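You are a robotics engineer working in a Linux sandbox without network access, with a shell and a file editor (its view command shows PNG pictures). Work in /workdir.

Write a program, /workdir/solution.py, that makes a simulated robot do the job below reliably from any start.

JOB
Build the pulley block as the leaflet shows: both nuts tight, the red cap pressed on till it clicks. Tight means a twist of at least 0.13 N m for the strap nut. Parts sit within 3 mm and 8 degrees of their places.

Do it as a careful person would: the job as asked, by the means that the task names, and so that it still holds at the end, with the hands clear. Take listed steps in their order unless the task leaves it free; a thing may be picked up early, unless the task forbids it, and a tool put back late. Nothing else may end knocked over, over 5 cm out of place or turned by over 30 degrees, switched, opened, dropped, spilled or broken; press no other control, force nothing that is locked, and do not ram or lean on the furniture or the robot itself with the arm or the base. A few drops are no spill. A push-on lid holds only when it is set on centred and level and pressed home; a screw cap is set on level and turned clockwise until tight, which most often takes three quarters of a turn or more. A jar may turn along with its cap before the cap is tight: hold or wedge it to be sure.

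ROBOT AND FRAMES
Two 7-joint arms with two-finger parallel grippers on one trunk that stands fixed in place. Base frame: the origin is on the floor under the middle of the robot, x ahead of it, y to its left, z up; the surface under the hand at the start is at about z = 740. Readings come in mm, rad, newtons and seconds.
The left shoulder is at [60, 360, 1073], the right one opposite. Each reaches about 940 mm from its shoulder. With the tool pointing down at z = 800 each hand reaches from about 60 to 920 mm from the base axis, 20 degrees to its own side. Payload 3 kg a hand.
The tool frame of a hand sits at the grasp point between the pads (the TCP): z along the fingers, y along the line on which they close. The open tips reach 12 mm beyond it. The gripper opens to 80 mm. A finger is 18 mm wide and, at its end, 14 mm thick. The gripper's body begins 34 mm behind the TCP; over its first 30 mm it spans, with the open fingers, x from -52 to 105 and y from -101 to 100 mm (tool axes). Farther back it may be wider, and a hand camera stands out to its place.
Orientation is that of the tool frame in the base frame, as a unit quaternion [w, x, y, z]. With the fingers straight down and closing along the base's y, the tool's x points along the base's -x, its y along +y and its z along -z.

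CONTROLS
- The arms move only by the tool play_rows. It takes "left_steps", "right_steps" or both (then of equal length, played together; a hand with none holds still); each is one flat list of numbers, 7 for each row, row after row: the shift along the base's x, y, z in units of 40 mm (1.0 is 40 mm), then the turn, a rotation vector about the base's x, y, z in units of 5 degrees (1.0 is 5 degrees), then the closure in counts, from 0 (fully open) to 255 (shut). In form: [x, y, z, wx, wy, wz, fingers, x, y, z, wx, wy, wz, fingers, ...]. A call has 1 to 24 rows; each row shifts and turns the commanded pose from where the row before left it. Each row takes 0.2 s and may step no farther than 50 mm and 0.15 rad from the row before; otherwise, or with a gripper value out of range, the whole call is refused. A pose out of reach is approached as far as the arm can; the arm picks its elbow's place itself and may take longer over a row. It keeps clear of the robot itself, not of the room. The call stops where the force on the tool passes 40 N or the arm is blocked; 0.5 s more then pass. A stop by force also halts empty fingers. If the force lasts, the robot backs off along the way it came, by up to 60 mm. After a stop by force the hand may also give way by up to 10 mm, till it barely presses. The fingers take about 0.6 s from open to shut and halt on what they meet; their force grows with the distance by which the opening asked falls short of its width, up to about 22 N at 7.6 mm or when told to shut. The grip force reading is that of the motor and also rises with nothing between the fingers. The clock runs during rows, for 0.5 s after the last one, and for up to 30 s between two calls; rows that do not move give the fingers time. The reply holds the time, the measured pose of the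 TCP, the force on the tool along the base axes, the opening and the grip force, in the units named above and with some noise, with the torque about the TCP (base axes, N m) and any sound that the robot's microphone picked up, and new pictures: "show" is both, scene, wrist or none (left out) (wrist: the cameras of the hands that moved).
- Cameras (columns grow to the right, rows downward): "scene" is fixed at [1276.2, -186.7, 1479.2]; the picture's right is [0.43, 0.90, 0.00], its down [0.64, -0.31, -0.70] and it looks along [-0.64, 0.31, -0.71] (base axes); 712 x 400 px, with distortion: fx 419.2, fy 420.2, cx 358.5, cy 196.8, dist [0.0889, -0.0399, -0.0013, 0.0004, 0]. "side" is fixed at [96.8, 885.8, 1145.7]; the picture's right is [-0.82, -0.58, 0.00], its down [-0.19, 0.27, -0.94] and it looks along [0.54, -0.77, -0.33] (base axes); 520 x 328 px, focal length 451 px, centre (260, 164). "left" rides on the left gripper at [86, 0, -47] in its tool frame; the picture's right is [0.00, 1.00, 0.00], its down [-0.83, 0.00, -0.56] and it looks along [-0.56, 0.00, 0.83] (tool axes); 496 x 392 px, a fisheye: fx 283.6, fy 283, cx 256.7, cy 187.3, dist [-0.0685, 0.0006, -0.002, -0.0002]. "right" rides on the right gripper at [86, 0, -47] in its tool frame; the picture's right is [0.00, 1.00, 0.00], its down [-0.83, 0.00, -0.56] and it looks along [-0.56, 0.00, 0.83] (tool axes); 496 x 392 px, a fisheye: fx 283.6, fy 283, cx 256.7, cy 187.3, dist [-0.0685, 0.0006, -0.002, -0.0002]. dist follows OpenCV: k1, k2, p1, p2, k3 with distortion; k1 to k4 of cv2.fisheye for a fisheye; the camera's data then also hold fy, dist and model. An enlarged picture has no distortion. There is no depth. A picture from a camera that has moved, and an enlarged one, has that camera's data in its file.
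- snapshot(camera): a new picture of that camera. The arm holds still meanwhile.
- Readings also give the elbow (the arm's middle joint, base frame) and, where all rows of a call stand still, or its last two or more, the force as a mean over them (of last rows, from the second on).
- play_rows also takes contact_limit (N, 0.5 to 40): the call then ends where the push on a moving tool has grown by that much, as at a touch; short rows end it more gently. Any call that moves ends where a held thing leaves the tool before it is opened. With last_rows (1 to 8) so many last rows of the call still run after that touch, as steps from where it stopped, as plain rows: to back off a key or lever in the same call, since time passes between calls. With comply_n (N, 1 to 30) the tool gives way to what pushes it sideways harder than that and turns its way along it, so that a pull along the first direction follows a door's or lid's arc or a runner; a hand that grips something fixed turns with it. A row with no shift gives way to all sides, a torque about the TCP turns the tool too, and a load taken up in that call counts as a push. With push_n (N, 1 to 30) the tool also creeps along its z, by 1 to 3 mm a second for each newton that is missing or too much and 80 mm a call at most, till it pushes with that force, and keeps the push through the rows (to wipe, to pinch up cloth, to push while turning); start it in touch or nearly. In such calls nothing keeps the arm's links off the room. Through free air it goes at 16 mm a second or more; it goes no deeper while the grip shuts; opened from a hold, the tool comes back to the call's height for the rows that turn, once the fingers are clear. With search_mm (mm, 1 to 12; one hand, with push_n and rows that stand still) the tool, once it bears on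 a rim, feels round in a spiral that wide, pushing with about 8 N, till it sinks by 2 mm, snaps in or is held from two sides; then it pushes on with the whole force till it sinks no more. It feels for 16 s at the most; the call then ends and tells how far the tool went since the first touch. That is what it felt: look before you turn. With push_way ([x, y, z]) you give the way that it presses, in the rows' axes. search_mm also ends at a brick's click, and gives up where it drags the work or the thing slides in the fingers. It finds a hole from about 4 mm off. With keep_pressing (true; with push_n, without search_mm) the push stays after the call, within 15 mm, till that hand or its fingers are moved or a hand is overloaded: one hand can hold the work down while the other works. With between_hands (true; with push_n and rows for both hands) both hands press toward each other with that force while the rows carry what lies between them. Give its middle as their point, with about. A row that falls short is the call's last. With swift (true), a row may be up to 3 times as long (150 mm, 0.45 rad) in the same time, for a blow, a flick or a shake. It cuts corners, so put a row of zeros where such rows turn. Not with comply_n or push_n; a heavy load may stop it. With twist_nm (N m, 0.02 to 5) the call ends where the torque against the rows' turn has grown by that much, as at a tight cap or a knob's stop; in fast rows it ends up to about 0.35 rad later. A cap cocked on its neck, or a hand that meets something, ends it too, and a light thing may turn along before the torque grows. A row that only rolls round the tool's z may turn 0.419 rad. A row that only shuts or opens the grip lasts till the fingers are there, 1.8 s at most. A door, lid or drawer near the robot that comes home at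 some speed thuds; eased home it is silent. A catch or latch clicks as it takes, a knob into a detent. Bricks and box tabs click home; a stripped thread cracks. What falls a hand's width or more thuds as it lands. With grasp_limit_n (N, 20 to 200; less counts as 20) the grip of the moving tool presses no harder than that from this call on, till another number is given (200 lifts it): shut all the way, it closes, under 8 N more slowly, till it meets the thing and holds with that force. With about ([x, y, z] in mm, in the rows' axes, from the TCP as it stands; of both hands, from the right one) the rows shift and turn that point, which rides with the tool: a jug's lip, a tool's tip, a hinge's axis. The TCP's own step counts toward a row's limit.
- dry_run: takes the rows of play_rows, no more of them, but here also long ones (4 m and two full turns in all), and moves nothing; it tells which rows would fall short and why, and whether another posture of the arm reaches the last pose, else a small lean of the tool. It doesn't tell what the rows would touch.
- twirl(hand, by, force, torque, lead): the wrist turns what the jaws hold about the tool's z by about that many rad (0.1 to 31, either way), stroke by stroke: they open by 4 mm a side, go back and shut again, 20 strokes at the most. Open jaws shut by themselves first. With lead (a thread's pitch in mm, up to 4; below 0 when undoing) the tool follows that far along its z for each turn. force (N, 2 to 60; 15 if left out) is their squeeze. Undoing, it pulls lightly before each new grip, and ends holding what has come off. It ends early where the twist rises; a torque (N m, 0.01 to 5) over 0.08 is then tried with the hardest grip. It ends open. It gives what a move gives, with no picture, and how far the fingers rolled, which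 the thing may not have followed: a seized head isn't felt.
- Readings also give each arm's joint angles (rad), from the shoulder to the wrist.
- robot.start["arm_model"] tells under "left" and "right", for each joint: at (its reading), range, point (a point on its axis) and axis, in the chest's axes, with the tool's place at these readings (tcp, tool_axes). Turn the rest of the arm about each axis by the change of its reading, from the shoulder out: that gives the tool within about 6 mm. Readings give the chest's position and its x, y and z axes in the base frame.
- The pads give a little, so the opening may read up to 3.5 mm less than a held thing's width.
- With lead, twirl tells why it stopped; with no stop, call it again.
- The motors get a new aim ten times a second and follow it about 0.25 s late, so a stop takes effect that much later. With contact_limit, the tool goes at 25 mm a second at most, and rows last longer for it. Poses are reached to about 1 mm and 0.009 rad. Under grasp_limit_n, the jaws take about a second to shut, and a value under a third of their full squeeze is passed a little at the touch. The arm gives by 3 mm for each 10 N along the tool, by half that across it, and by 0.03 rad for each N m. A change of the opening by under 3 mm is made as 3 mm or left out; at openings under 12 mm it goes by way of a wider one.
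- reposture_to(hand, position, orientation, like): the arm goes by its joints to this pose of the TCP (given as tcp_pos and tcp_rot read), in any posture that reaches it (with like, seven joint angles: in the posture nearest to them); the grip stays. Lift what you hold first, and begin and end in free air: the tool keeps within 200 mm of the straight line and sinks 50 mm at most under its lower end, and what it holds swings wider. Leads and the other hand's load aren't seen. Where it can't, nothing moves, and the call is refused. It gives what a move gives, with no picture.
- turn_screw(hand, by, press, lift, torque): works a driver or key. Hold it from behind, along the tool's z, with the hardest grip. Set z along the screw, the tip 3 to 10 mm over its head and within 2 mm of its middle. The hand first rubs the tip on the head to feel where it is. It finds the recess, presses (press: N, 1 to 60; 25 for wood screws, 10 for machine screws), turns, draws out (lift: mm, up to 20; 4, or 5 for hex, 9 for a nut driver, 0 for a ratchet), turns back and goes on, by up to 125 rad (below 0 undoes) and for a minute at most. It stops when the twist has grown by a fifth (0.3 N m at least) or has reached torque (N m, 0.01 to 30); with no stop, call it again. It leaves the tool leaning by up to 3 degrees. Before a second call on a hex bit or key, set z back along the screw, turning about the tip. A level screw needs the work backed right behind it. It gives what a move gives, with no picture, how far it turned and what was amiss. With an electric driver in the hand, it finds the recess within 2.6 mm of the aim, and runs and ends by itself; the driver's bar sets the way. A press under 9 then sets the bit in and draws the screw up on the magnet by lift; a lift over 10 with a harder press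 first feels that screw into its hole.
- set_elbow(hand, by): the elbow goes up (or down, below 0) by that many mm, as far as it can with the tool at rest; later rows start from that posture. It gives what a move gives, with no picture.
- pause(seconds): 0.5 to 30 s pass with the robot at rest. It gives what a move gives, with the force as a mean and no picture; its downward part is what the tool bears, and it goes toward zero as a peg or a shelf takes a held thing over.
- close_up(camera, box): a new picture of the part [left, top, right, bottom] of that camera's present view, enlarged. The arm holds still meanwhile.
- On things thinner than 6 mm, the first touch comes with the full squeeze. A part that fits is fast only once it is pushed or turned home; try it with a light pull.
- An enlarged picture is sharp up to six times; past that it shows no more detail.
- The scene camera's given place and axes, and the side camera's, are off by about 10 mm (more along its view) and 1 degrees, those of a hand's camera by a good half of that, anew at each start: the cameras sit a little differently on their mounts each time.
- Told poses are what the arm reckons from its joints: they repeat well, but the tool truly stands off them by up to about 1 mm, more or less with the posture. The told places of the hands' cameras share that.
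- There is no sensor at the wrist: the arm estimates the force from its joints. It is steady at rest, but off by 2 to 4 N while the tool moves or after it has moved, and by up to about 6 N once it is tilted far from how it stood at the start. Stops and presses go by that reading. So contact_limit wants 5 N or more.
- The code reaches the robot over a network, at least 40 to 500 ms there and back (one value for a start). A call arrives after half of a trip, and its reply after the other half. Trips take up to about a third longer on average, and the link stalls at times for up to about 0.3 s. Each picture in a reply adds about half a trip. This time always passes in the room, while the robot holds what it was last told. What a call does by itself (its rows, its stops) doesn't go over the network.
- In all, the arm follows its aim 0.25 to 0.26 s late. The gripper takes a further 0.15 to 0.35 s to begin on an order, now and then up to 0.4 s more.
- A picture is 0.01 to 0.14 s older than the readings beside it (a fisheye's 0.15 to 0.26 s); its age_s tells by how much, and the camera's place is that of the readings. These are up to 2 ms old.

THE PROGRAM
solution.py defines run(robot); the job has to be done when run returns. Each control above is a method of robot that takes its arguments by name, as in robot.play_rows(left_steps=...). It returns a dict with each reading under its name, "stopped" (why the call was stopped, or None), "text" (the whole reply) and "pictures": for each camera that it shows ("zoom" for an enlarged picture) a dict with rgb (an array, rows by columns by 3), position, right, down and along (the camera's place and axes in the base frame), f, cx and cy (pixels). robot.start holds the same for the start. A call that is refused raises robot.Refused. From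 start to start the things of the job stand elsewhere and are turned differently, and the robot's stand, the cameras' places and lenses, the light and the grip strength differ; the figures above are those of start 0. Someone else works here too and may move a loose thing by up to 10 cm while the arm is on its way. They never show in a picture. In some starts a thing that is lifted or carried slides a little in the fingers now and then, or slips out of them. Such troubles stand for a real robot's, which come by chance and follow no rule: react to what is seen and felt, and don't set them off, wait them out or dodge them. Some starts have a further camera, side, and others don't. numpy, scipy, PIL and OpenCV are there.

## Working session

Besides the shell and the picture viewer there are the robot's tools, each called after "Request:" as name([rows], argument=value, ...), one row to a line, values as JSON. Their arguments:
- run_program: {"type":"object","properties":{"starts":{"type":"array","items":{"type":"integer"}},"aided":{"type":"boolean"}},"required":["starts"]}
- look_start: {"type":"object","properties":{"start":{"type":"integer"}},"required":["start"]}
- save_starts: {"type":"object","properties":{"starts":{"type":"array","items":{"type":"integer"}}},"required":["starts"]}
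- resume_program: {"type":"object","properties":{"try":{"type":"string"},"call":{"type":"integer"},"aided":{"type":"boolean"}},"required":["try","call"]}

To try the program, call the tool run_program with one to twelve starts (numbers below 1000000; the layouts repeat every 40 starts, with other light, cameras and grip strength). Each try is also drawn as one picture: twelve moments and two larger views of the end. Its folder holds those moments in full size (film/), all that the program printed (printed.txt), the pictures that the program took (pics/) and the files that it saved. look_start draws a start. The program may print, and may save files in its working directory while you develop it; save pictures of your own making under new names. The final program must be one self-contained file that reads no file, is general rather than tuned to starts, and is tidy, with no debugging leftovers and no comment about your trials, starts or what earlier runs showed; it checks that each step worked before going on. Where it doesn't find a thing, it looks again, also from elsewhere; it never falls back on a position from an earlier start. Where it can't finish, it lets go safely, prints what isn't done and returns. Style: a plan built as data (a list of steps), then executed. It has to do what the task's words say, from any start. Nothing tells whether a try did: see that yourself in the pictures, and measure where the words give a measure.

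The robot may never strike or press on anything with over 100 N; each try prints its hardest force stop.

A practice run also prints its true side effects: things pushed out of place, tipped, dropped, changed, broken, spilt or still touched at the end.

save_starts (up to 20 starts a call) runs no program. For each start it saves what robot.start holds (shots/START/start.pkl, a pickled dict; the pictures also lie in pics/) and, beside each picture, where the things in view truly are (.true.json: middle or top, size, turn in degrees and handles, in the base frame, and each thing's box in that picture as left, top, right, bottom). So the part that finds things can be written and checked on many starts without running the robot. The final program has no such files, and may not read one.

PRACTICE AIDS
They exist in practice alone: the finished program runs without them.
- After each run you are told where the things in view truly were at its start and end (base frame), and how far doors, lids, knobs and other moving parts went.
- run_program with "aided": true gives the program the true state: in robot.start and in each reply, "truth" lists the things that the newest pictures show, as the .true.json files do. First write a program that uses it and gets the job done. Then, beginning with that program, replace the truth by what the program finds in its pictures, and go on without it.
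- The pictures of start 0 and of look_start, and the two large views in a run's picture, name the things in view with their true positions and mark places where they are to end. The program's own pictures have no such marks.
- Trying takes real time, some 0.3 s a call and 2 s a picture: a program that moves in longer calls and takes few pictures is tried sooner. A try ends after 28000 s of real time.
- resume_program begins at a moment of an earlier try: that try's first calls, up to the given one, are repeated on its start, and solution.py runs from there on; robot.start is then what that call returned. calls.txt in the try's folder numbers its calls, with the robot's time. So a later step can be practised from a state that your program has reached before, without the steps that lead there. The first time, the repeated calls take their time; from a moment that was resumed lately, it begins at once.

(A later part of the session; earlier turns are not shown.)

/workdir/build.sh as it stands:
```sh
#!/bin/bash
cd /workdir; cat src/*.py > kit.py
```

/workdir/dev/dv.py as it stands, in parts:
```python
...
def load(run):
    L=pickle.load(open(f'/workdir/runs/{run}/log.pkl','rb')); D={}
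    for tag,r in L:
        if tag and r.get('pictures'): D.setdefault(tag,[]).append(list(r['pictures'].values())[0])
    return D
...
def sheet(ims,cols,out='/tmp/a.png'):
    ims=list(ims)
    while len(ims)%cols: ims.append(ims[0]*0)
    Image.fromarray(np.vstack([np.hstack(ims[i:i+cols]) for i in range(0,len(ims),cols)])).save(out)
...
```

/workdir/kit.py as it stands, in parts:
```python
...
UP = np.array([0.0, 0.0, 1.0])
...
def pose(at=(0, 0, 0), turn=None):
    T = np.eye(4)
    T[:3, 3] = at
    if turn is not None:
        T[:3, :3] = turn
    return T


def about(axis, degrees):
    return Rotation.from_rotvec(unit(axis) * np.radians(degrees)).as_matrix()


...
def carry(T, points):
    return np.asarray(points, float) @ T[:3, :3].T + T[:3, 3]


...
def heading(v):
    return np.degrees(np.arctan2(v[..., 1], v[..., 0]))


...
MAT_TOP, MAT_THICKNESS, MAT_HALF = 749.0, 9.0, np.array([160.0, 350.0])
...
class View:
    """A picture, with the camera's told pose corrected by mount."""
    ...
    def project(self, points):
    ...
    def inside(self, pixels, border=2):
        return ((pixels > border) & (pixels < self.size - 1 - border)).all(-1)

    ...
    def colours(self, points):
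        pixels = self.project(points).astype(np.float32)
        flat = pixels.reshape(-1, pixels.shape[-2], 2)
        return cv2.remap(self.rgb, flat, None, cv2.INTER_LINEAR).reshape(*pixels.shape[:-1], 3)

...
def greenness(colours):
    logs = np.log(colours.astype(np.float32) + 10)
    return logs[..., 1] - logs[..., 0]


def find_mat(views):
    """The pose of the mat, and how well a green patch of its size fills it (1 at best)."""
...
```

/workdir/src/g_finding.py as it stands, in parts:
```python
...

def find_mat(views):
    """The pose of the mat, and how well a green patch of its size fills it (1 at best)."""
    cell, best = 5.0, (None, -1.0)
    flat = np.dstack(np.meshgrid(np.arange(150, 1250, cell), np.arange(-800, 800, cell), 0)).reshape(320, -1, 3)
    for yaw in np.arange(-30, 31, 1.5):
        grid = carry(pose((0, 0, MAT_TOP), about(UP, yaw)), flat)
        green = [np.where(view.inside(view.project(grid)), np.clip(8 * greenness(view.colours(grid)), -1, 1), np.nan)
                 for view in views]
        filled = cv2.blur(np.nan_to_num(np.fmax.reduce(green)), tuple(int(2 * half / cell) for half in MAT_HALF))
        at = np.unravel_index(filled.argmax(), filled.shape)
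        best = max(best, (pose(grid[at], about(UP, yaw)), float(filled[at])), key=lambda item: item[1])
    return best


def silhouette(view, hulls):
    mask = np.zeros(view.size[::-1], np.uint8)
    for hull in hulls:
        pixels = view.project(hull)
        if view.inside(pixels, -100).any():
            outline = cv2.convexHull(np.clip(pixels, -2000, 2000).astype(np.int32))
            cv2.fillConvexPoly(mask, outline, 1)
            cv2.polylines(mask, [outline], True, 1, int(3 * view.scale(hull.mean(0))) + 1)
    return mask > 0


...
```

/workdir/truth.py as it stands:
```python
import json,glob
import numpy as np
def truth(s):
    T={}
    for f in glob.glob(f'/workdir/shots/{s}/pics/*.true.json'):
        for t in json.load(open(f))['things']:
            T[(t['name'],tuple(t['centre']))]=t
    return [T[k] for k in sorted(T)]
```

View /workdir/start0/pics/000_scene.png

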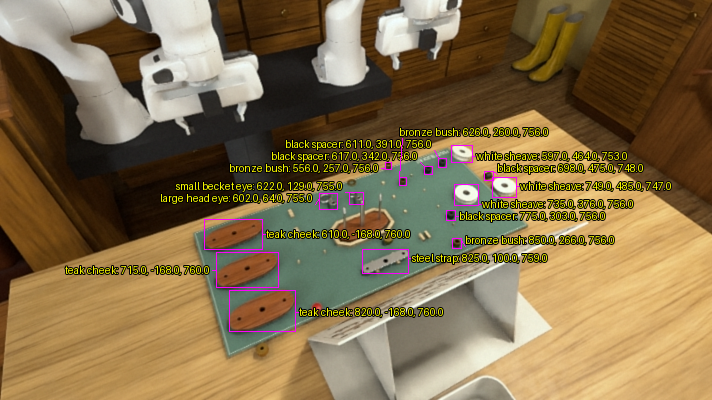

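```bash
cd /workdir && cat dev/xp.py; echo ------; cat runs/016_start0/solution.py; echo -----; cat runs/016_start0/printed.txt | head -80
```

```text
from dv import *
M=pickle.load(open('/workdir/dev/M0.pkl','rb'))
class X:
    def __init__(s,robot):
        if 'arm_model' not in robot.start:
            S=pickle.load(open('/workdir/shots/0/start.pkl','rb')); robot.start['arm_model']=S['arm_model']
        S=pickle.load(open('/workdir/shots/0/start.pkl','rb')); robot.start['pictures']=S['pictures']
        s.link=Link(robot); s.L=Arm(s.link,'left'); s.R=Arm(s.link,'right'); s.L.mount=M['left']; s.R.mount=M['right']
        s.ims=[]; s.views=[]; s.J=pose((715,100,749),about(UP,90)); s.stack=[]
    def say(s,a,tag):
        r=s.link.readings; print(tag,a.side[0],r['time_s'],a.tool[:3,3],'err',a.tool[:3,3]-a.aim[:3,3],'F',a.reading('force'),'M',a.reading('moment'),'w',a.width,a.reading('grip_force'),(r['stopped'] or '')[:90],[k+':'+str(v) for k,v in r.items() if 'sound' in k or 'heard' in k],flush=True)
    def hid(s,a,things=(),below=-1e9):
        tool=inverse(a.tool); w=a.width
        def f(view,P):
            rays=P[:,None]+unit(view.eye-P)[:,None]*np.r_[0.3,1,2,3.5,np.arange(5,70,2.5)][:,None]
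            q=carry(tool,rays); far=np.linalg.norm(rays-view.eye,axis=-1)>40
            h=((hand_gap(q,w)<1.0)&far).any(1)|(P[:,2]<below)
            for S,T in things: h|=(S.gap(carry(inverse(T),rays))<-0.1).any(1)
            return h
        return f
    def fit(s,a,v,S,T,reach,spread,hid,tag,guesses=None):
        sc,T,sh=spot(v,S,guesses or [T],reach,hid,grain=.3)[0]
        T=slid(v,T,carry(T,S.middle),sh)
        F=fit_edges([v],S,T,spread,hidden=hid)
        print(' fit',tag,F.pose[:3,3],'tilt',np.degrees(F.pose[:2,2]),'yaw %.1f sc %.2f sup %.2f'%(heading(F.pose[:3,0]),sc,F.support))
        s.ims.append(draw(v,S,F.pose,hid,size=320,text=tag)); s.views.append((tag,v.__dict__|{'slopes':None},F.pose,a.tool,a.width)); return F.pose
    def via(s,a,T,z=900):
        up=lambda T:shifted(T,[0,0,max(0,z-T[2,3])])
        return a.move(s.near(a,up(a.aim)),s.near(a,up(T)),s.near(a,T))
    def near(s,a,T):
        while a.stretch(T)>716: T=shifted(T,3*unit((a.shoulder-T[:3,3])*[1,1,0]))
        return T
    def pick(s,a,name,T,yaw,G,opening,rest=[2,2,.3,.3,.3,3],turn=None,depth=0):
        """G: the TCP in the part frame"""
        S=SHAPES[name]; R=hand_turn(yaw); c=carry(T,S.middle)
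        a.opening=80; s.via(a,pose(c-R@[30,0,80],R),880)
        T=s.fit(a,a.look(c,S.radius+12),S,T,6,rest,s.hid(a),name)
        g=pose(carry(T,G),swing(UP,T[:3,2])@R if angle(UP,T[:3,2])>3 else R)
        if turn is not None: g=pose(carry(T,G)-depth*turn[:,2],turn); a.move(shifted(g,[0,0,70]))
        a.opening=opening; a.move(shifted(g,[0,0,30]),g,stride=20); s.say(a,'at')
        a.grip(0); a.grip(0); s.say(a,'shut'); H=inverse(a.tool)@T
        return H
    def measure(s,a,name,H,goal,back):
        """hover off the goal; the part in the hand, and the pins"""
        S=SHAPES[name]; T=goal@inverse(H); T=shifted(T,back+[0,0,s.J[2,3]+95-goal[2,3]])
        s.via(a,T); P=a.tool@H
        P=s.fit(a,a.look(carry(P,S.middle),S.radius+6),S,P,4,[1.5,1.5,1,3,3,2],s.hid(a),name+' held')
        H2=inverse(a.tool)@P; print(' in hand moved',H2[:3,3]-H[:3,3],np.degrees(rotvec(H2[:3,:3]@H[:3,:3].T)))
        s.J=s.fit(a,a.look(carry(s.J,[0,0,90]),56),PINS,s.J,4,[2,2,1,.2,.2,2],s.hid(a,[(S,P)],s.J[2,3]+84),'pins')
        return H2
    def insert(s,a,name,H,x,seat,yaw,back,floor=814.5,opening=None):
        R0=about(UP,yaw)@(hand_turn()@H[:3,:3]) if name not in('cheek','strap','large eye','small eye') else about(UP,yaw)
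        R0=swing(R0[:,2],UP)@R0
        H=s.measure(a,name,H,pose(carry(s.J,[x,0,seat]),R0),np.array(back,float))
        if name in('cheek','strap','large eye','small eye'): R=about(UP,yaw+heading(s.J[:3,0])-90)
        else: R=(a.tool@H)[:3,:3]; R=swing(R[:,2],UP)@R
        at=lambda z:pose(carry(s.J,[x,0,z]),R)@inverse(H)
        a.move(at(112),at(99),stride=15); s.say(a,'over')
        e=at(99)[:3,3]-a.tool[:3,3]
        z=max(seat-1,floor-at(0)[2,3])
        a.move(at(z),stride=4,contact_limit=7); s.say(a,'down'); print(' bottom at',(a.tool@H)[2,3]-s.J[2,3],'seat',seat)
        if opening is None: return
        a.grip(opening); s.say(a,'open'); a.move(shifted(a.aim,[0,0,880-a.aim[2,3]]),stride=20); s.say(a,'up')
    def place(s,a,H,T,opening):
        g=T@inverse(H); s.via(a,shifted(g,[0,0,8])); a.move(shifted(g,[0,0,-2]),stride=3,contact_limit=5); s.say(a,'set'); a.grip(opening); a.move(shifted(a.aim,[0,0,60]),stride=20)
    def park(s,a): a.opening=80; s.via(a,pose([400,500*a.sign,1000],hand_turn()))
    def show(s,a,tag,yaw=0):
        R=hand_turn(yaw,30); c=carry(s.J,[0,0,45]); a.opening=80
        s.via(a,pose(c-R@[0,0,75],R)); v=a.look(c,80); s.ims.append(cv2.resize(np.ascontiguousarray(v.rgb[::-1,::-1]),(320,320),interpolation=cv2.INTER_AREA)); s.views.append((tag,v.__dict__|{'slopes':None},s.J,a.tool,a.width))
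    def save(s):
        sheet(s.ims,6,'sheet.png'); pickle.dump(s.views,open('views.pkl','wb'))
------
import sys; sys.path[:0]=['/workdir','/workdir/dev']
from xp import *
def extra(r): return {k:v for k,v in r.items() if not any(k.endswith(e) for e in('pos','rot','force','moment','width','elbow','text','pictures','position','axes','angles')) and not k.startswith('right')}
def run(robot):
    x=X(robot); L,R=x.L,x.R; L.opening=0; x.J=pose((716.3,99.3,749),about(UP,90))
    def shot(): x.ims.append(cv2.resize(L.look(L.tool[:3,3]-[0,0,15],30).rgb[::-1,::-1].copy(),(320,320)))
    try:
        shot(); x.say(L,'start')
        r=L.play([L.aim]*8,push_n=4); x.say(L,'push'); print(extra(r)); L.aim=L.tool; shot()
        for i in range(6):
            r=x.link.call('twirl',hand='left',by=6.3 if i==0 else 31,force=15,torque=0.2,lead=1.0); x.say(L,'twirl'); print(extra(r),heading(-L.tool[:3,0])); shot()
        L.aim=L.tool; L.opening=40; L.move(shifted(L.aim,[0,0,50]))
        x.show(L,'n')
        H=x.pick(L,'washer',pose((567,144,749)),0,[0,0,13],40)
        x.insert(L,'washer',H,0,72,90,[25,0,20],opening=32)
        H=x.pick(L,'cap',pose((690,-90,749)),-90,[0,0,15],36)
        x.insert(L,'cap',H,0,76,-90,[25,0,20]); shot()
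        for i in range(12):
            r=L.play([shifted(L.aim,[0,0,-1.5]),shifted(L.aim,[0,0,-1.5]),shifted(L.aim,[0,0,-1.5])]); x.say(L,'press'); print(extra(r))
            if L.reading('force')[2]>30: break
        shot()
    finally: x.save()
-----
start l 573.4 [715.7 143.7 857.7] err [0. 0. 0.] F [0.7 1.7 5.1] M [0.29 0.06 0.19] w 19.9 21.5  []
push l 576.3 [715.  143.4 857.9] err [-0.7 -0.3  0.2] F [0.3 2.1 3.8] M [0.27 0.15 0.13] w 19.9 22.0  []
{'stopped': None, 'time_s': 576.3, "left joints allow a turn about the tool's z of": [4.363, -2.269]}
twirl l 595.7 [715.1 142.7 856.8] err [ 0.1 -0.7 -1.1] F [ 1.2 -1.3 -0.5] M [0.32 0.14 0.05] w 32.0 0.0  []
{'stopped': None, 'time_s': 595.7, 'fingers rolled': 6.301, 'strokes': 3} 179.0889472493208
twirl l 665.2 [714.7 143.  854.1] err [-0.3 -0.4 -3.8] F [-0.7 -1.4  2. ] M [ 0.19 -0.18  0.19] w 32.0 0.0  []
{'stopped': None, 'time_s': 665.2, 'fingers rolled': 19.722, 'strokes': 7} 128.0465834508362
twirl l 721.1 [715.5 143.  851.3] err [ 0.5 -0.4 -6.6] F [ 0.  -0.2  2.2] M [0.19 0.02 0.27] w 32.0 0.1 the twist at the wrist rose to the torque asked for []
{'stopped': 'the twist at the wrist rose to the torque asked for', 'time_s': 721.1, 'fingers rolled': 11.956, 'strokes': 6} -139.76522259892533
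twirl l 732.9 [715.9 142.  851.3] err [ 0.9 -1.4 -6.6] F [ 0.5 -2.1  2.1] M [ 0.21 -0.1   0.09] w 32.1 0.1 the twist at the wrist rose to the torque asked for []
{'stopped': 'the twist at the wrist rose to the torque asked for', 'time_s': 732.9, 'fingers rolled': 0.035, 'strokes': 2} -143.53020508303837
twirl l 747.7 [718.6 142.8 851.2] err [ 3.6 -0.6 -6.7] F [-1.2 -2.5  1.9] M [ 0.28 -0.2   0.18] w 32.0 0.0 the twist at the wrist rose to the torque asked for []
{'stopped': 'the twist at the wrist rose to the torque asked for', 'time_s': 747.7, 'fingers rolled': 0.855, 'strokes': 2} -141.3187466237005
twirl l 759.5 [718.8 142.8 851.3] err [ 3.8 -0.6 -6.6] F [-0.6 -2.   2.2] M [ 0.33 -0.02  0.  ] w 32.0 0.0 the twist at the wrist rose to the torque asked for []
{'stopped': 'the twist at the wrist rose to the torque asked for', 'time_s': 759.5, 'fingers rolled': 0.017, 'strokes': 2} -142.1893668093734
 fit washer [567.29 144.2  749.18] tilt [0.04 0.01] yaw 0.0 sc 0.76 sup 0.73
at l 772.5 [567.  144.  761.7] err [-0.18 -0.12 -0.29] F [1.1 0.6 3.3] M [0.03 0.05 0.08] w 40.0 0.1  []
shut l 775.1 [567.  144.2 761.8] err [-0.18  0.08 -0.19] F [0.8 0.  2.4] M [0.06 0.07 0.03] w 22.4 21.7  []
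 fit washer held [740.77  99.34 863.97] tilt [-0.56  0.32] yaw 90.1 sc 0.77 sup 0.72
 in hand moved [-0.37  0.58 -0.7 ] [0.33 0.1  0.  ]
 fit pins [715.45  99.18 748.8 ] tilt [-0.01  0.01] yaw 89.6 sc 0.26 sup 0.31
over l 782.6 [716.   98.4 859.7] err [-0.05 -0.06 -0.01] F [-0.1 -1.7  1.8] M [0.28 0.01 0.08] w 22.4 22.4  []
down l 785.0 [715.9  97.8 834.2] err [-0.18 -0.69  2.48] F [-1.7 -0.6  5.4] M [ 0.24 -0.11 -0.09] w 22.1 22.0  []
 bottom at 73.48087429630107 seat 72
open l 786.8 [715.8  97.8 834.1] err [-0.28 -0.69  2.38] F [-1.  -0.9  1.2] M [ 0.21 -0.19 -0.06] w 31.5 0.0  []
up l 788.3 [716.   98.1 880.2] err [-0.05 -0.23  0.12] F [ 0.5 -1.5 -2.2] M [0.2  0.05 0.11] w 31.5 0.0  []
 fit cap [691.28 -90.33 749.46] tilt [0.06 0.13] yaw 0.6 sc 0.76 sup 0.80
at l 798.4 [690.9 -90.8 764.5] err [-0.24 -0.3   0.03] F [ 1.  -1.7  2.4] M [ 0.26 -0.08  0.09] w 36.4 0.1  []
shut l 800.7 [690.9 -90.8 764.7] err [-0.24 -0.3   0.23] F [ 1.  -1.9  2.4] M [ 0.25 -0.09  0.11] w 18.2 21.6  []
 fit cap held [740.39  98.69 863.93] tilt [-0.02  0.8 ] yaw 0.4 sc 0.73 sup 0.69
 in hand moved [-0.42 -0.4   0.33] [-0.08 -0.83  0.  ]
 fit pins [715.36  99.23 748.36] tilt [-0.01 -0.02] yaw 89.8 sc 0.20 sup 0.20
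over l 806.6 [715.1  98.1 863.2] err [-0.16 -0.48  0.16] F [-0.5 -2.1  1. ] M [0.2  0.01 0.12] w 18.2 21.7  []
down l 808.6 [715.9  98.6 851.8] err [0. 0. 0.] F [-2.5 -0.6  1.8] M [ 0.07 -0.24  0.16] w 18.2 21.9 stopped in row 6 (left hand): the force on the tool changed by as much as was asked; the c []
 bottom at 87.86965417217664 seat 76
press l 810.4 [715.5  98.7 851.7] err [-0.4  0.1  1.4] F [-2.1 -0.9  4.6] M [ 0.07 -0.17  0.15] w 18.2 22.2  []
{'stopped': None, 'time_s': 810.4, "left joints allow a turn about the tool's z of": [2.967, -3.665]}
press l 811.8 [716.   98.5 851.7] err [ 0.1 -0.1  2.9] F [-3.5 -0.6  6.6] M [ 0.06 -0.15  0.15] w 18.2 21.9  []
{'stopped': None, 'time_s': 811.8, "left joints allow a turn about the tool's z of": [2.967, -3.665]}
press l 813.1 [716.   98.5 851.6] err [ 0.1 -0.1  4.3] F [-3.4 -0.2  9.6] M [ 0.11 -0.12  0.17] w 18.2 22.5  []
{'stopped': None, 'time_s': 813.1, "left joints allow a turn about the tool's z of": [2.967, -3.665]}
press l 814.5 [716.   98.5 851.6] err [ 0.1 -0.1  5.8] F [-4.1  0.1 11.4] M [ 0.09 -0.13  0.16] w 18.2 22.0  []
{'stopped': None, 'time_s': 814.5, "left joints allow a turn about the tool's z of": [2.967, -3.665]}
press l 815.9 [716.   98.4 851.6] err [ 0.1 -0.2  7.3] F [-4.9  0.6 13.3] M [ 0.13 -0.14  0.19] w 18.2 21.8  []
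{'stopped': None, 'time_s': 815.9, "left joints allow a turn about the tool's z of": [2.967, -3.665]}
press l 817.2 [716.1  98.3 851.5] err [ 0.2 -0.3  8.7] F [-6.5  1.2 16.8] M [ 0.1  -0.11  0.15] w 18.2 22.1  []
{'stopped': None, 'time_s': 817.2, "left joints allow a turn about the tool's z of": [2.967, -3.665]}
press l 818.5 [716.2  98.2 851.5] err [ 0.3 -0.4 10.2] F [-7.1  1.6 18.6] M [ 0.11 -0.09  0.17] w 18.2 22.1  []
{'stopped': None, 'time_s': 818.5, "left joints allow a turn about the tool's z of": [2.967, -3.665]}
press l 819.9 [716.   98.4 850.6] err [ 0.1 -0.2 10.8] F [-8.5  2.3 20.5] M [ 0.14 -0.14  0.19] w 18.2 22.1  ['heard:snap']
{'stopped': None, 'time_s': 819.9, "left joints allow a turn about the tool's z of": [2.967, -3.665], 'heard': 'snap'}
press l 821.2 [716.1  98.3 850.6] err [ 0.2 -0.3 12.3] F [-8.9  2.2 22. ] M [ 0.13 -0.15  0.21] w 18.2 22.3  ['heard:snap']
{'stopped': None, 'time_s': 821.2, "left joints allow a turn about the tool's z of": [2.967, -3.665]}
press l 822.6 [716.2  98.2 850.5] err [ 0.3 -0.4 13.7] F [-10.2   2.9  25.6] M [ 0.11 -0.14  0.2 ] w 18.2 22.3  ['heard:snap']
{'stopped': None, 'time_s': 822.6, "left joints allow a turn about the tool's z of": [2.967, -3.665]}
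press l 824.0 [716.4  98.1 850.5] err [ 0.5 -0.5 15.2] F [-11.    3.3  27.4] M [ 0.14 -0.13  0.2 ] w 18.2 22.2  ['heard:snap']
{'stopped': None, 'time_s': 824.0, "left joints allow a turn about the tool's z of": [2.967, -3.665]}
press l 825.4 [716.5  98.  850.5] err [ 0.6 -0.6 16.7] F [-12.4   3.9  30.9] M [ 0.17 -0.09  0.22] w 18.2 21.5  ['heard:snap']
{'stopped': None, 'time_s': 825.4, "left joints allow a turn about the tool's z of": [2.967, -3.665]}
```

```bash
cd /workdir && ./build.sh && time ./py dev/plan1.py -v 4 0
```

```text
4 13s STAGE strap l (825 43 766 y90 p-36 r0)->(580 106 766 y-90 p-36 r0) drop 8 cost 62 RELAY
4 13s bush l (579 67 763 y-75 p0 r0)->(715 0 812 y-75 p0 r0) drop 39 cost 4
4 13s sheave l (671 240 763 y-59 p0 r0)->(715 0 813 y-75 p0 r0) drop 40 cost 4
4 13s spacer l (697 349 763 y-45 p0 r0)->(715 44 812 y-75 p0 r0) drop 38 cost 4
4 13s spacer l (647 412 754 y-45 p0 r0)->(715 -43 812 y-75 p0 r0) drop 38 cost 4
4 13s cheek r (610 -268 767 y90 p0 r0)->(715 0 813 y90 p0 r0) drop 28 cost 3
4 13s bush l (750 149 763 y-59 p0 r0)->(715 0 812 y-75 p0 r0) drop 17 cost 2
4 13s sheave l (578 287 763 y-59 p0 r0)->(715 0 813 y-75 p0 r0) drop 18 cost 2
4 13s small eye l (642 52 766 y13 p9 r6)->(715 43 811 y-120 p0 r0) drop 15 cost 13
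4 13s large eye r (723 -159 768 y8 p12 r0)->(714 -44 811 y90 p6 r0) drop 12 cost 9
4 13s cheek r (715 -268 767 y90 p0 r0)->(715 0 813 y90 p0 r0) drop 6 cost 1
4 13s bush l (651 178 763 y-90 p0 r0)->(715 0 817 y-75 p0 r0) drop 0 cost 0
4 13s sheave l (848 367 759 y-93 p6 r0)->(715 0 817 y-75 p-6 r0) drop 0 cost 2
4 13s spacer l (780 238 763 y-59 p0 r0)->(715 44 818 y-75 p0 r0) drop 0 cost 0
4 13s spacer l (819 262 763 y-45 p0 r0)->(715 -44 818 y-75 p0 r0) drop 0 cost 0
4 13s cheek r (820 -268 767 y90 p0 r0)->(715 0 830 y90 p0 r0) drop 2 cost 0
4 13s strap r (580 150 762 y90 p0 r0)->(715 0 838 y90 p0 r0) drop 0 cost 4
4 13s nut r (612 -29 768 y29 p-2 r1)->(715 44 848 y75 p0 r0) drop 0 cost 1
4 13s nut r (883 -113 756 y3 p23 r0)->(595 235 767 y90 p17 r0) drop -0 cost 74 RELAY
4 13s nut l (595 246 766 y-90 p30 r0)->(594 -63 767 y-105 p-45 r0) drop -0 cost 40 RELAY
4 13s nut r (595 -60 767 y59 p0 r0)->(715 -44 848 y75 p0 r0) drop 0 cost 0
4 13s washer l (868 123 764 y-14 p16 r0)->(715 -3 844 y-75 p17 r0) drop 0 cost 13
4 13s cap r (654 -77 764 y14 p22 r0)->(624 -76 765 y59 p17 r0) drop -0 cost 26 RELAY
4 13s cap r (625 -75 763 y45 p0 r0)->(715 0 848 y75 p0 r0) drop 0 cost 0
0 9s STAGE strap l (825 101 766 y-89 p12 r0)->(623 -65 763 y0 p12 r0) drop 6 cost 43 RELAY
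0 9s bush l (556 257 763 y-59 p0 r0)->(715 100 812 y-60 p0 r0) drop 39 cost 4
0 9s sheave l (735 376 763 y-45 p0 r0)->(715 100 813 y-60 p0 r0) drop 40 cost 4
0 9s spacer l (617 342 763 y-45 p0 r0)->(715 143 812 y-60 p0 r0) drop 38 cost 4
0 9s spacer l (611 391 763 y-45 p0 r0)->(714 56 812 y-75 p0 r0) drop 38 cost 4
0 9s cheek l (610 -168 767 y-89 p0 r0)->(715 100 813 y-90 p0 r0) drop 28 cost 3
0 9s bush l (626 260 763 y-59 p0 r0)->(714 100 812 y-60 p0 r0) drop 17 cost 2
0 9s sheave l (597 464 760 y-93 p7 r0)->(715 99 812 y-90 p-6 r0) drop 17 cost 3
0 9s small eye l (635 130 766 y5 p6 r1)->(715 143 811 y-90 p-6 r0) drop 16 cost 8
0 9s large eye r (621 68 765 y11 p7 r0)->(715 56 811 y90 p0 r0) drop 16 cost 8
0 9s cheek r (715 -168 767 y90 p6 r0)->(715 99 812 y90 p6 r0) drop 6 cost 2
0 9s bush l (849 266 763 y-30 p6 r0)->(714 100 817 y-75 p6 r0) drop 0 cost 1
0 9s sheave l (749 487 754 y-105 p0 r0)->(713 102 817 y-60 p0 r0) drop 0 cost 3
0 9s spacer l (775 303 763 y-45 p0 r0)->(715 143 818 y-75 p0 r0) drop 0 cost 0
0 9s spacer l (697 470 755 y-93 p-36 r0)->(620 147 765 y-30 p33 r0) drop 0 cost 37 RELAY
0 9s spacer l (625 145 763 y-45 p0 r0)->(715 56 818 y-75 p0 r0) drop 0 cost 0
0 9s cheek r (820 -168 767 y90 p6 r0)->(715 99 830 y90 p6 r0) drop 2 cost 2
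0 9s strap l (628 -65 762 y0 p0 r0)->(715 97 838 y-90 p0 r0) drop 0 cost 7
0 9s nut r (887 -189 758 y0 p21 r0)->(624 -81 768 y59 p17 r0) drop 0 cost 26 RELAY
0 9s nut l (625 -80 767 y-90 p0 r0)->(715 144 848 y-60 p0 r0) drop 0 cost 0
0 9s nut l (777 136 768 y-135 p20 r-2)->(624 -79 769 y-75 p11 r0) drop -0 cost 33 RELAY
0 9s nut r (625 -80 767 y75 p0 r0)->(715 56 848 y75 p0 r0) drop 0 cost 0
0 9s washer l (566 144 762 y-59 p0 r0)->(714 100 842 y-60 p0 r0) drop 0 cost 4
0 9s cap r (859 -72 764 y29 p17 r0)->(624 -81 765 y60 p11 r0) drop 0 cost 26 RELAY
0 9s cap l (625 -80 763 y-90 p0 r0)->(715 100 848 y-60 p0 r0) drop 0 cost 0
real	0m23.058s
user	0m38.340s
sys	0m3.157s
```

```bash
cd /workdir && ls runs/019_start8 runs/019_start8/pics | head -30; head -20 runs/019_start8/calls.txt | cut -c1-200; cat runs/019_start8/pics/*zoom*.json | head -c 900; df -h /workdir | tail -1; du -sh runs; ./py - <<'E'
import pickle
S=pickle.load(open('/workdir/shots/0/start.pkl','rb')); print([k for k in S]); print({k:(v if k!='rgb' else v.shape) for k,v in S['pictures']['left'].items()})
E
```

```text
runs/019_start8:
calls.txt
film
film.png
log.pkl
pics
printed.txt
solution.py

runs/019_start8/pics:
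000_left.json
000_left.png
000_right.json
000_right.png
000_scene.json
000_scene.png
000_side.json
000_side.png
004_zoom.json
004_zoom.png
006_zoom.json
006_zoom.png
009_zoom.json
009_zoom.png
011_zoom.json
011_zoom.png
014_zoom.json
014_zoom.png
016_zoom.json
016_zoom.png
1 4.2 s play_rows
2 7.3 s play_rows
3 7.6 s close_up
4 11.0 s play_rows
5 11.2 s close_up
6 13.5 s play_rows
7 13.7 s close_up
8 17.1 s play_rows
9 17.4 s close_up
10 20.8 s play_rows
11 21.0 s close_up
12 23.2 s play_rows
13 23.4 s close_up
14 26.2 s play_rows
15 26.4 s close_up
16 28.3 s play_rows
17 28.5 s close_up
18 30.6 s play_rows
19 30.8 s close_up
20 32.8 s play_rows
{"position": [559.3, 83.4, 950.1], "right": [0.4827, 0.8758, 0.0032], "down": [0.7239, -0.4011, 0.5613], "along": [0.4929, -0.2687, -0.8276], "f": 348.6, "cx": 242.3, "cy": 350.0, "age_s": 0.236}{"position": [603.1, 116.7, 949.6], "right": [0.9825, 0.1859, 0.0016], "down": [0.1533, -0.8148, 0.5591], "along": [0.1052, -0.5492, -0.8291], "f": 440.9, "cx": 250.8, "cy": 352.4, "age_s": 0.218}{"position": [638.7, 184.8, 893.9], "right": [0.9866, -0.1632, -0.0004], "down": [-0.0705, -0.4285, 0.9008], "along": [-0.1472, -0.8887, -0.4342], "f": 442.1, "cx": 250.8, "cy": 359.7, "age_s": 0.245}{"position": [495.3, 115.6, 893.9], "right": [0.4883, 0.8727, -0.0007], "down": [0.3812, -0.2126, 0.8997], "along": [0.785, -0.4396, -0.4365], "f": 438.7, "cx": 242.0, "cy": 359.8, "age_s": 0.248}{"position": [510.6, -41.3, 893.5], "right": [-0.6501, 0.7598, 0.0029], "down": [0.3303, 0.2792, 0.9016], "along"/dev/vda        252G  2.5G   79G   4% /
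841M	runs
['stopped', 'text', 'time_s', 'left_tcp_pos', 'left_tcp_rot', 'left_force', 'left_moment', 'left_width', 'left_grip_force', 'left_joint angles', 'left_elbow', 'right_tcp_pos', 'right_tcp_rot', 'right_force', 'right_moment', 'right_width', 'right_grip_force', 'right_joint angles', 'right_elbow', 'chest position', 'chest axes', 'pictures', 'arm_model']
{'position': array([ 403.4,  351.1, 1051.7]), 'right': array([-0.0018,  1.    , -0.002 ]), 'down': array([0.8259, 0.0026, 0.5638]), 'along': array([ 5.638e-01, -6.000e-04, -8.259e-01]), 'f': 283.6, 'cx': 256.7, 'cy': 187.3, 'fy': 283.0, 'dist': array([-0.0685,  0.0006, -0.002 , -0.0002]), 'model': 'fisheye', 'age_s': 0.217, 'rgb': (392, 496, 3)}
```

```bash
cd /workdir && cat py; cat > /tmp/t.py <<'E'
from dv import *
import time
from truth import truth
for s in range(0,40):
    try: S=pickle.load(open(f'/workdir/shots/{s}/start.pkl','rb'))
    except FileNotFoundError: continue
    t=time.time(); T,sc=find_mat([View(S['pictures'][k]) for k in('left','right')])
    st=[x for x in truth(s) if 'strap' in x['name']][0]['centre']
    print(s,(T[:2,3]-[st[0]-110,st[1]]).round(),round(heading(T[:3,0]),1),'%.2f %.1fs'%(sc,time.time()-t),end=' | ')
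E
./py /tmp/t.py
```

```text
#!/bin/bash
PYTHONPATH=/workdir:/workdir/dev:$PYTHONPATH exec python3 "$@"
0 [3. 1.] -1.5 0.69 0.9s | 1 [11.  8.] 1.5 0.68 0.9s | 2 [5. 5.] 0.0 0.60 0.9s | 3 [0. 5.] 0.0 0.63 0.9s | 4 [10.  0.] 0.0 0.60 0.9s | 5 [5. 0.] 0.0 0.59 0.9s | 6 [0. 5.] 0.0 0.60 1.0s | 7 [0. 5.] 0.0 0.60 0.9s | 8 [5. 5.] 0.0 0.59 1.0s | 9 [5. 5.] 0.0 0.66 0.9s | 10 [5. 0.] 0.0 0.73 1.0s | 11 [106. 309.] -28.5 0.67 0.9s | 12 [5. 0.] 0.0 0.59 0.9s | 13 [5. 0.] 0.0 0.62 0.9s | 14 [5. 5.] 0.0 0.62 0.9s | 15 [0. 5.] 0.0 0.54 0.9s | 16 [5. 5.] 0.0 0.69 0.9s | 17 [0. 0.] 0.0 0.65 0.9s | 18 [0. 5.] 0.0 0.48 0.9s | 19 [10. -5.] 0.0 0.70 0.8s | 20 [5. 8.] 1.5 0.59 0.9s | 21 [0. 0.] 0.0 0.68 0.9s | 22 [5. 0.] 0.0 0.67 0.9s | 23 [ 0. 10.] 0.0 0.63 0.9s | 24 [0. 5.] 0.0 0.63 0.9s | 25 [5. 5.] 0.0 0.65 0.9s | 26 [4. 1.] 1.5 0.63 0.9s | 27 [-5.  0.] 0.0 0.67 0.9s | 28 [5. 0.] 0.0 0.71 0.9s | 29 [0. 0.] 0.0 0.59 1.0s | 30 [4. 4.] 1.5 0.65 1.0s | 31 [ 2. 13.] -1.5 0.69 1.0s | 32 [-5. 10.] 0.0 0.64 1.0s | 33 [5. 0.] 0.0 0.64 0.9s | 34 [0. 5.] 0.0 0.64 0.9s | 35 [0. 0.] 0.0 0.57 0.9s | 36 [5. 0.] 0.0 0.63 0.9s | 37 [0. 5.] 0.0 0.62 0.9s | 38 [0. 0.] 0.0 0.63 0.9s | 39 [5. 5.] 0.0 0.61 0.8s | 
```

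```bash
cd /workdir && cat > /tmp/t.py <<'E'
from dv import *
S=pickle.load(open('/workdir/shots/11/start.pkl','rb'))
ims=[]
for k in('left','right'):
    v=View(S['pictures'][k]); ims+=[v.rgb[::-1,::-1], np.repeat(np.uint8(127+127*np.clip(8*greenness(v.rgb),-1,1))[::-1,::-1,None],3,2)]
sheet(ims,2)
E
./py /tmp/t.py
```

```text
(no output)
```

View /tmp/a.png

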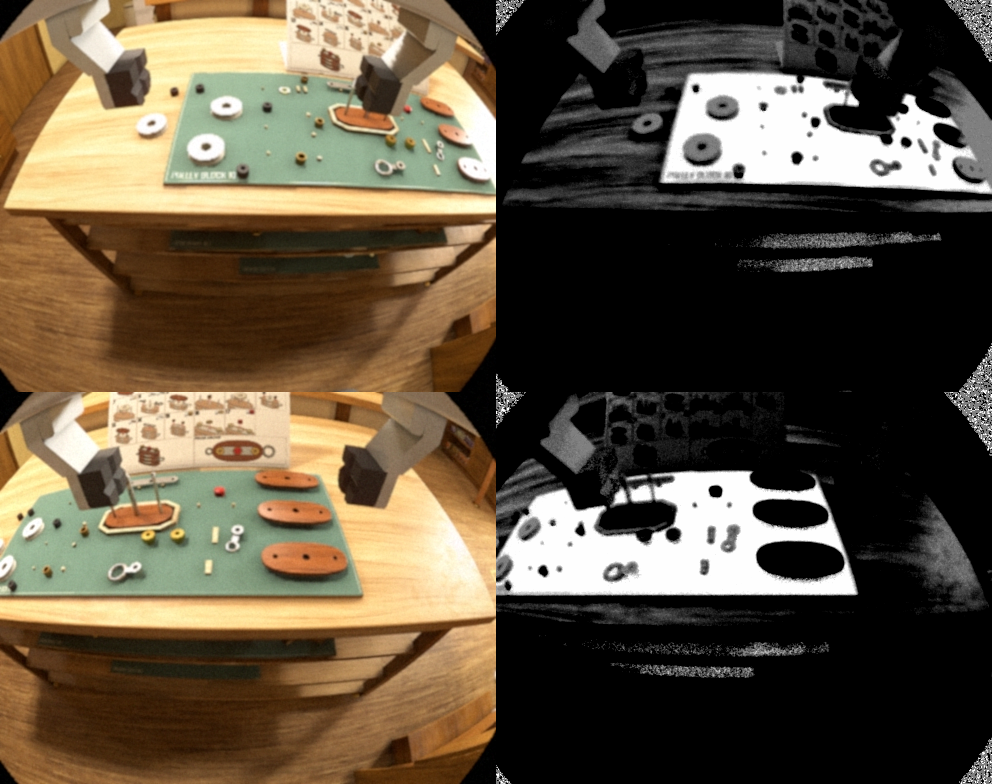

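```bash
cd /workdir && ./py - <<'E'
import re
p='src/g_finding.py'; s=open(p).read()
old=s[s.index('def find_mat'):s.index('def silhouette')]
new='''def find_mat(views):
    """The pose of the mat, and how well a green patch of its size fills it (1 at best)."""
    cell, best = 5.0, (None, -1.0)
    flat = np.dstack(np.meshgrid(np.arange(150, 1250, cell), np.arange(-800, 800, cell), 0)).reshape(320, -1, 3)
    size = tuple(int(2 * half / cell) for half in MAT_HALF)
    for yaw in np.arange(-21, 22, 1.5):
        grid, green = carry(pose((0, 0, MAT_TOP), about(UP, yaw)), flat), []
        for view in views:
            pixels = view.project(grid)
            shown = view.inside(pixels) & (np.linalg.norm((pixels - view.centre) / view.focal, axis=-1) < 0.9)
            green.append(np.where(shown, np.clip(8 * greenness(view.colours(grid)), -1, 1), np.nan))
        filled = cv2.blur(np.nan_to_num(np.fmax.reduce(green)), size, borderType=cv2.BORDER_CONSTANT)
        at = np.unravel_index(filled.argmax(), filled.shape)
        best = max(best, (pose(grid[at], about(UP, yaw)), float(filled[at])), key=lambda item: item[1])
    return best


'''
open(p,'w').write(s.replace(old,new))
E
./build.sh; cat > /tmp/t.py <<'E'
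from dv import *
import time
from truth import truth
for s in range(0,40):
    S=pickle.load(open(f'/workdir/shots/{s}/start.pkl','rb'))
    t=time.time(); T,sc=find_mat([View(S['pictures'][k]) for k in('left','right')])
    st=[x for x in truth(s) if 'strap' in x['name']][0]['centre']
    print(s,(T[:2,3]-[st[0]-110,st[1]]).round(),round(heading(T[:3,0]),1),'%.2f'%(sc),end=' | ')
E
./py /tmp/t.py
```

```text
0 [3. 1.] -1.5 0.69 | 1 [11.  8.] 1.5 0.68 | 2 [5. 5.] 0.0 0.60 | 3 [0. 5.] 0.0 0.63 | 4 [10.  0.] 0.0 0.60 | 5 [5. 0.] 0.0 0.59 | 6 [0. 5.] 0.0 0.59 | 7 [0. 5.] 0.0 0.60 | 8 [5. 5.] 0.0 0.58 | 9 [5. 5.] 0.0 0.64 | 10 [5. 0.] 0.0 0.73 | 11 [8. 5.] -1.5 0.66 | 12 [5. 0.] 0.0 0.59 | 13 [5. 0.] 0.0 0.62 | 14 [5. 5.] 0.0 0.58 | 15 [0. 5.] 0.0 0.54 | 16 [5. 5.] 0.0 0.69 | 17 [0. 0.] 0.0 0.65 | 18 [0. 5.] 0.0 0.48 | 19 [10. -5.] 0.0 0.70 | 20 [5. 8.] 1.5 0.58 | 21 [0. 0.] 0.0 0.68 | 22 [5. 0.] 0.0 0.66 | 23 [-5. 10.] 0.0 0.61 | 24 [0. 5.] 0.0 0.63 | 25 [5. 5.] 0.0 0.65 | 26 [4. 1.] 1.5 0.62 | 27 [-5.  0.] 0.0 0.66 | 28 [5. 0.] 0.0 0.71 | 29 [0. 0.] 0.0 0.58 | 30 [4. 4.] 1.5 0.64 | 31 [ 2. 13.] -1.5 0.69 | 32 [-5. 10.] 0.0 0.63 | 33 [5. 0.] 0.0 0.63 | 34 [0. 5.] 0.0 0.64 | 35 [0. 0.] 0.0 0.57 | 36 [5. 0.] 0.0 0.63 | 37 [0. 5.] 0.0 0.61 | 38 [0. 0.] 0.0 0.62 | 39 [5. 5.] 0.0 0.61 | 
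```

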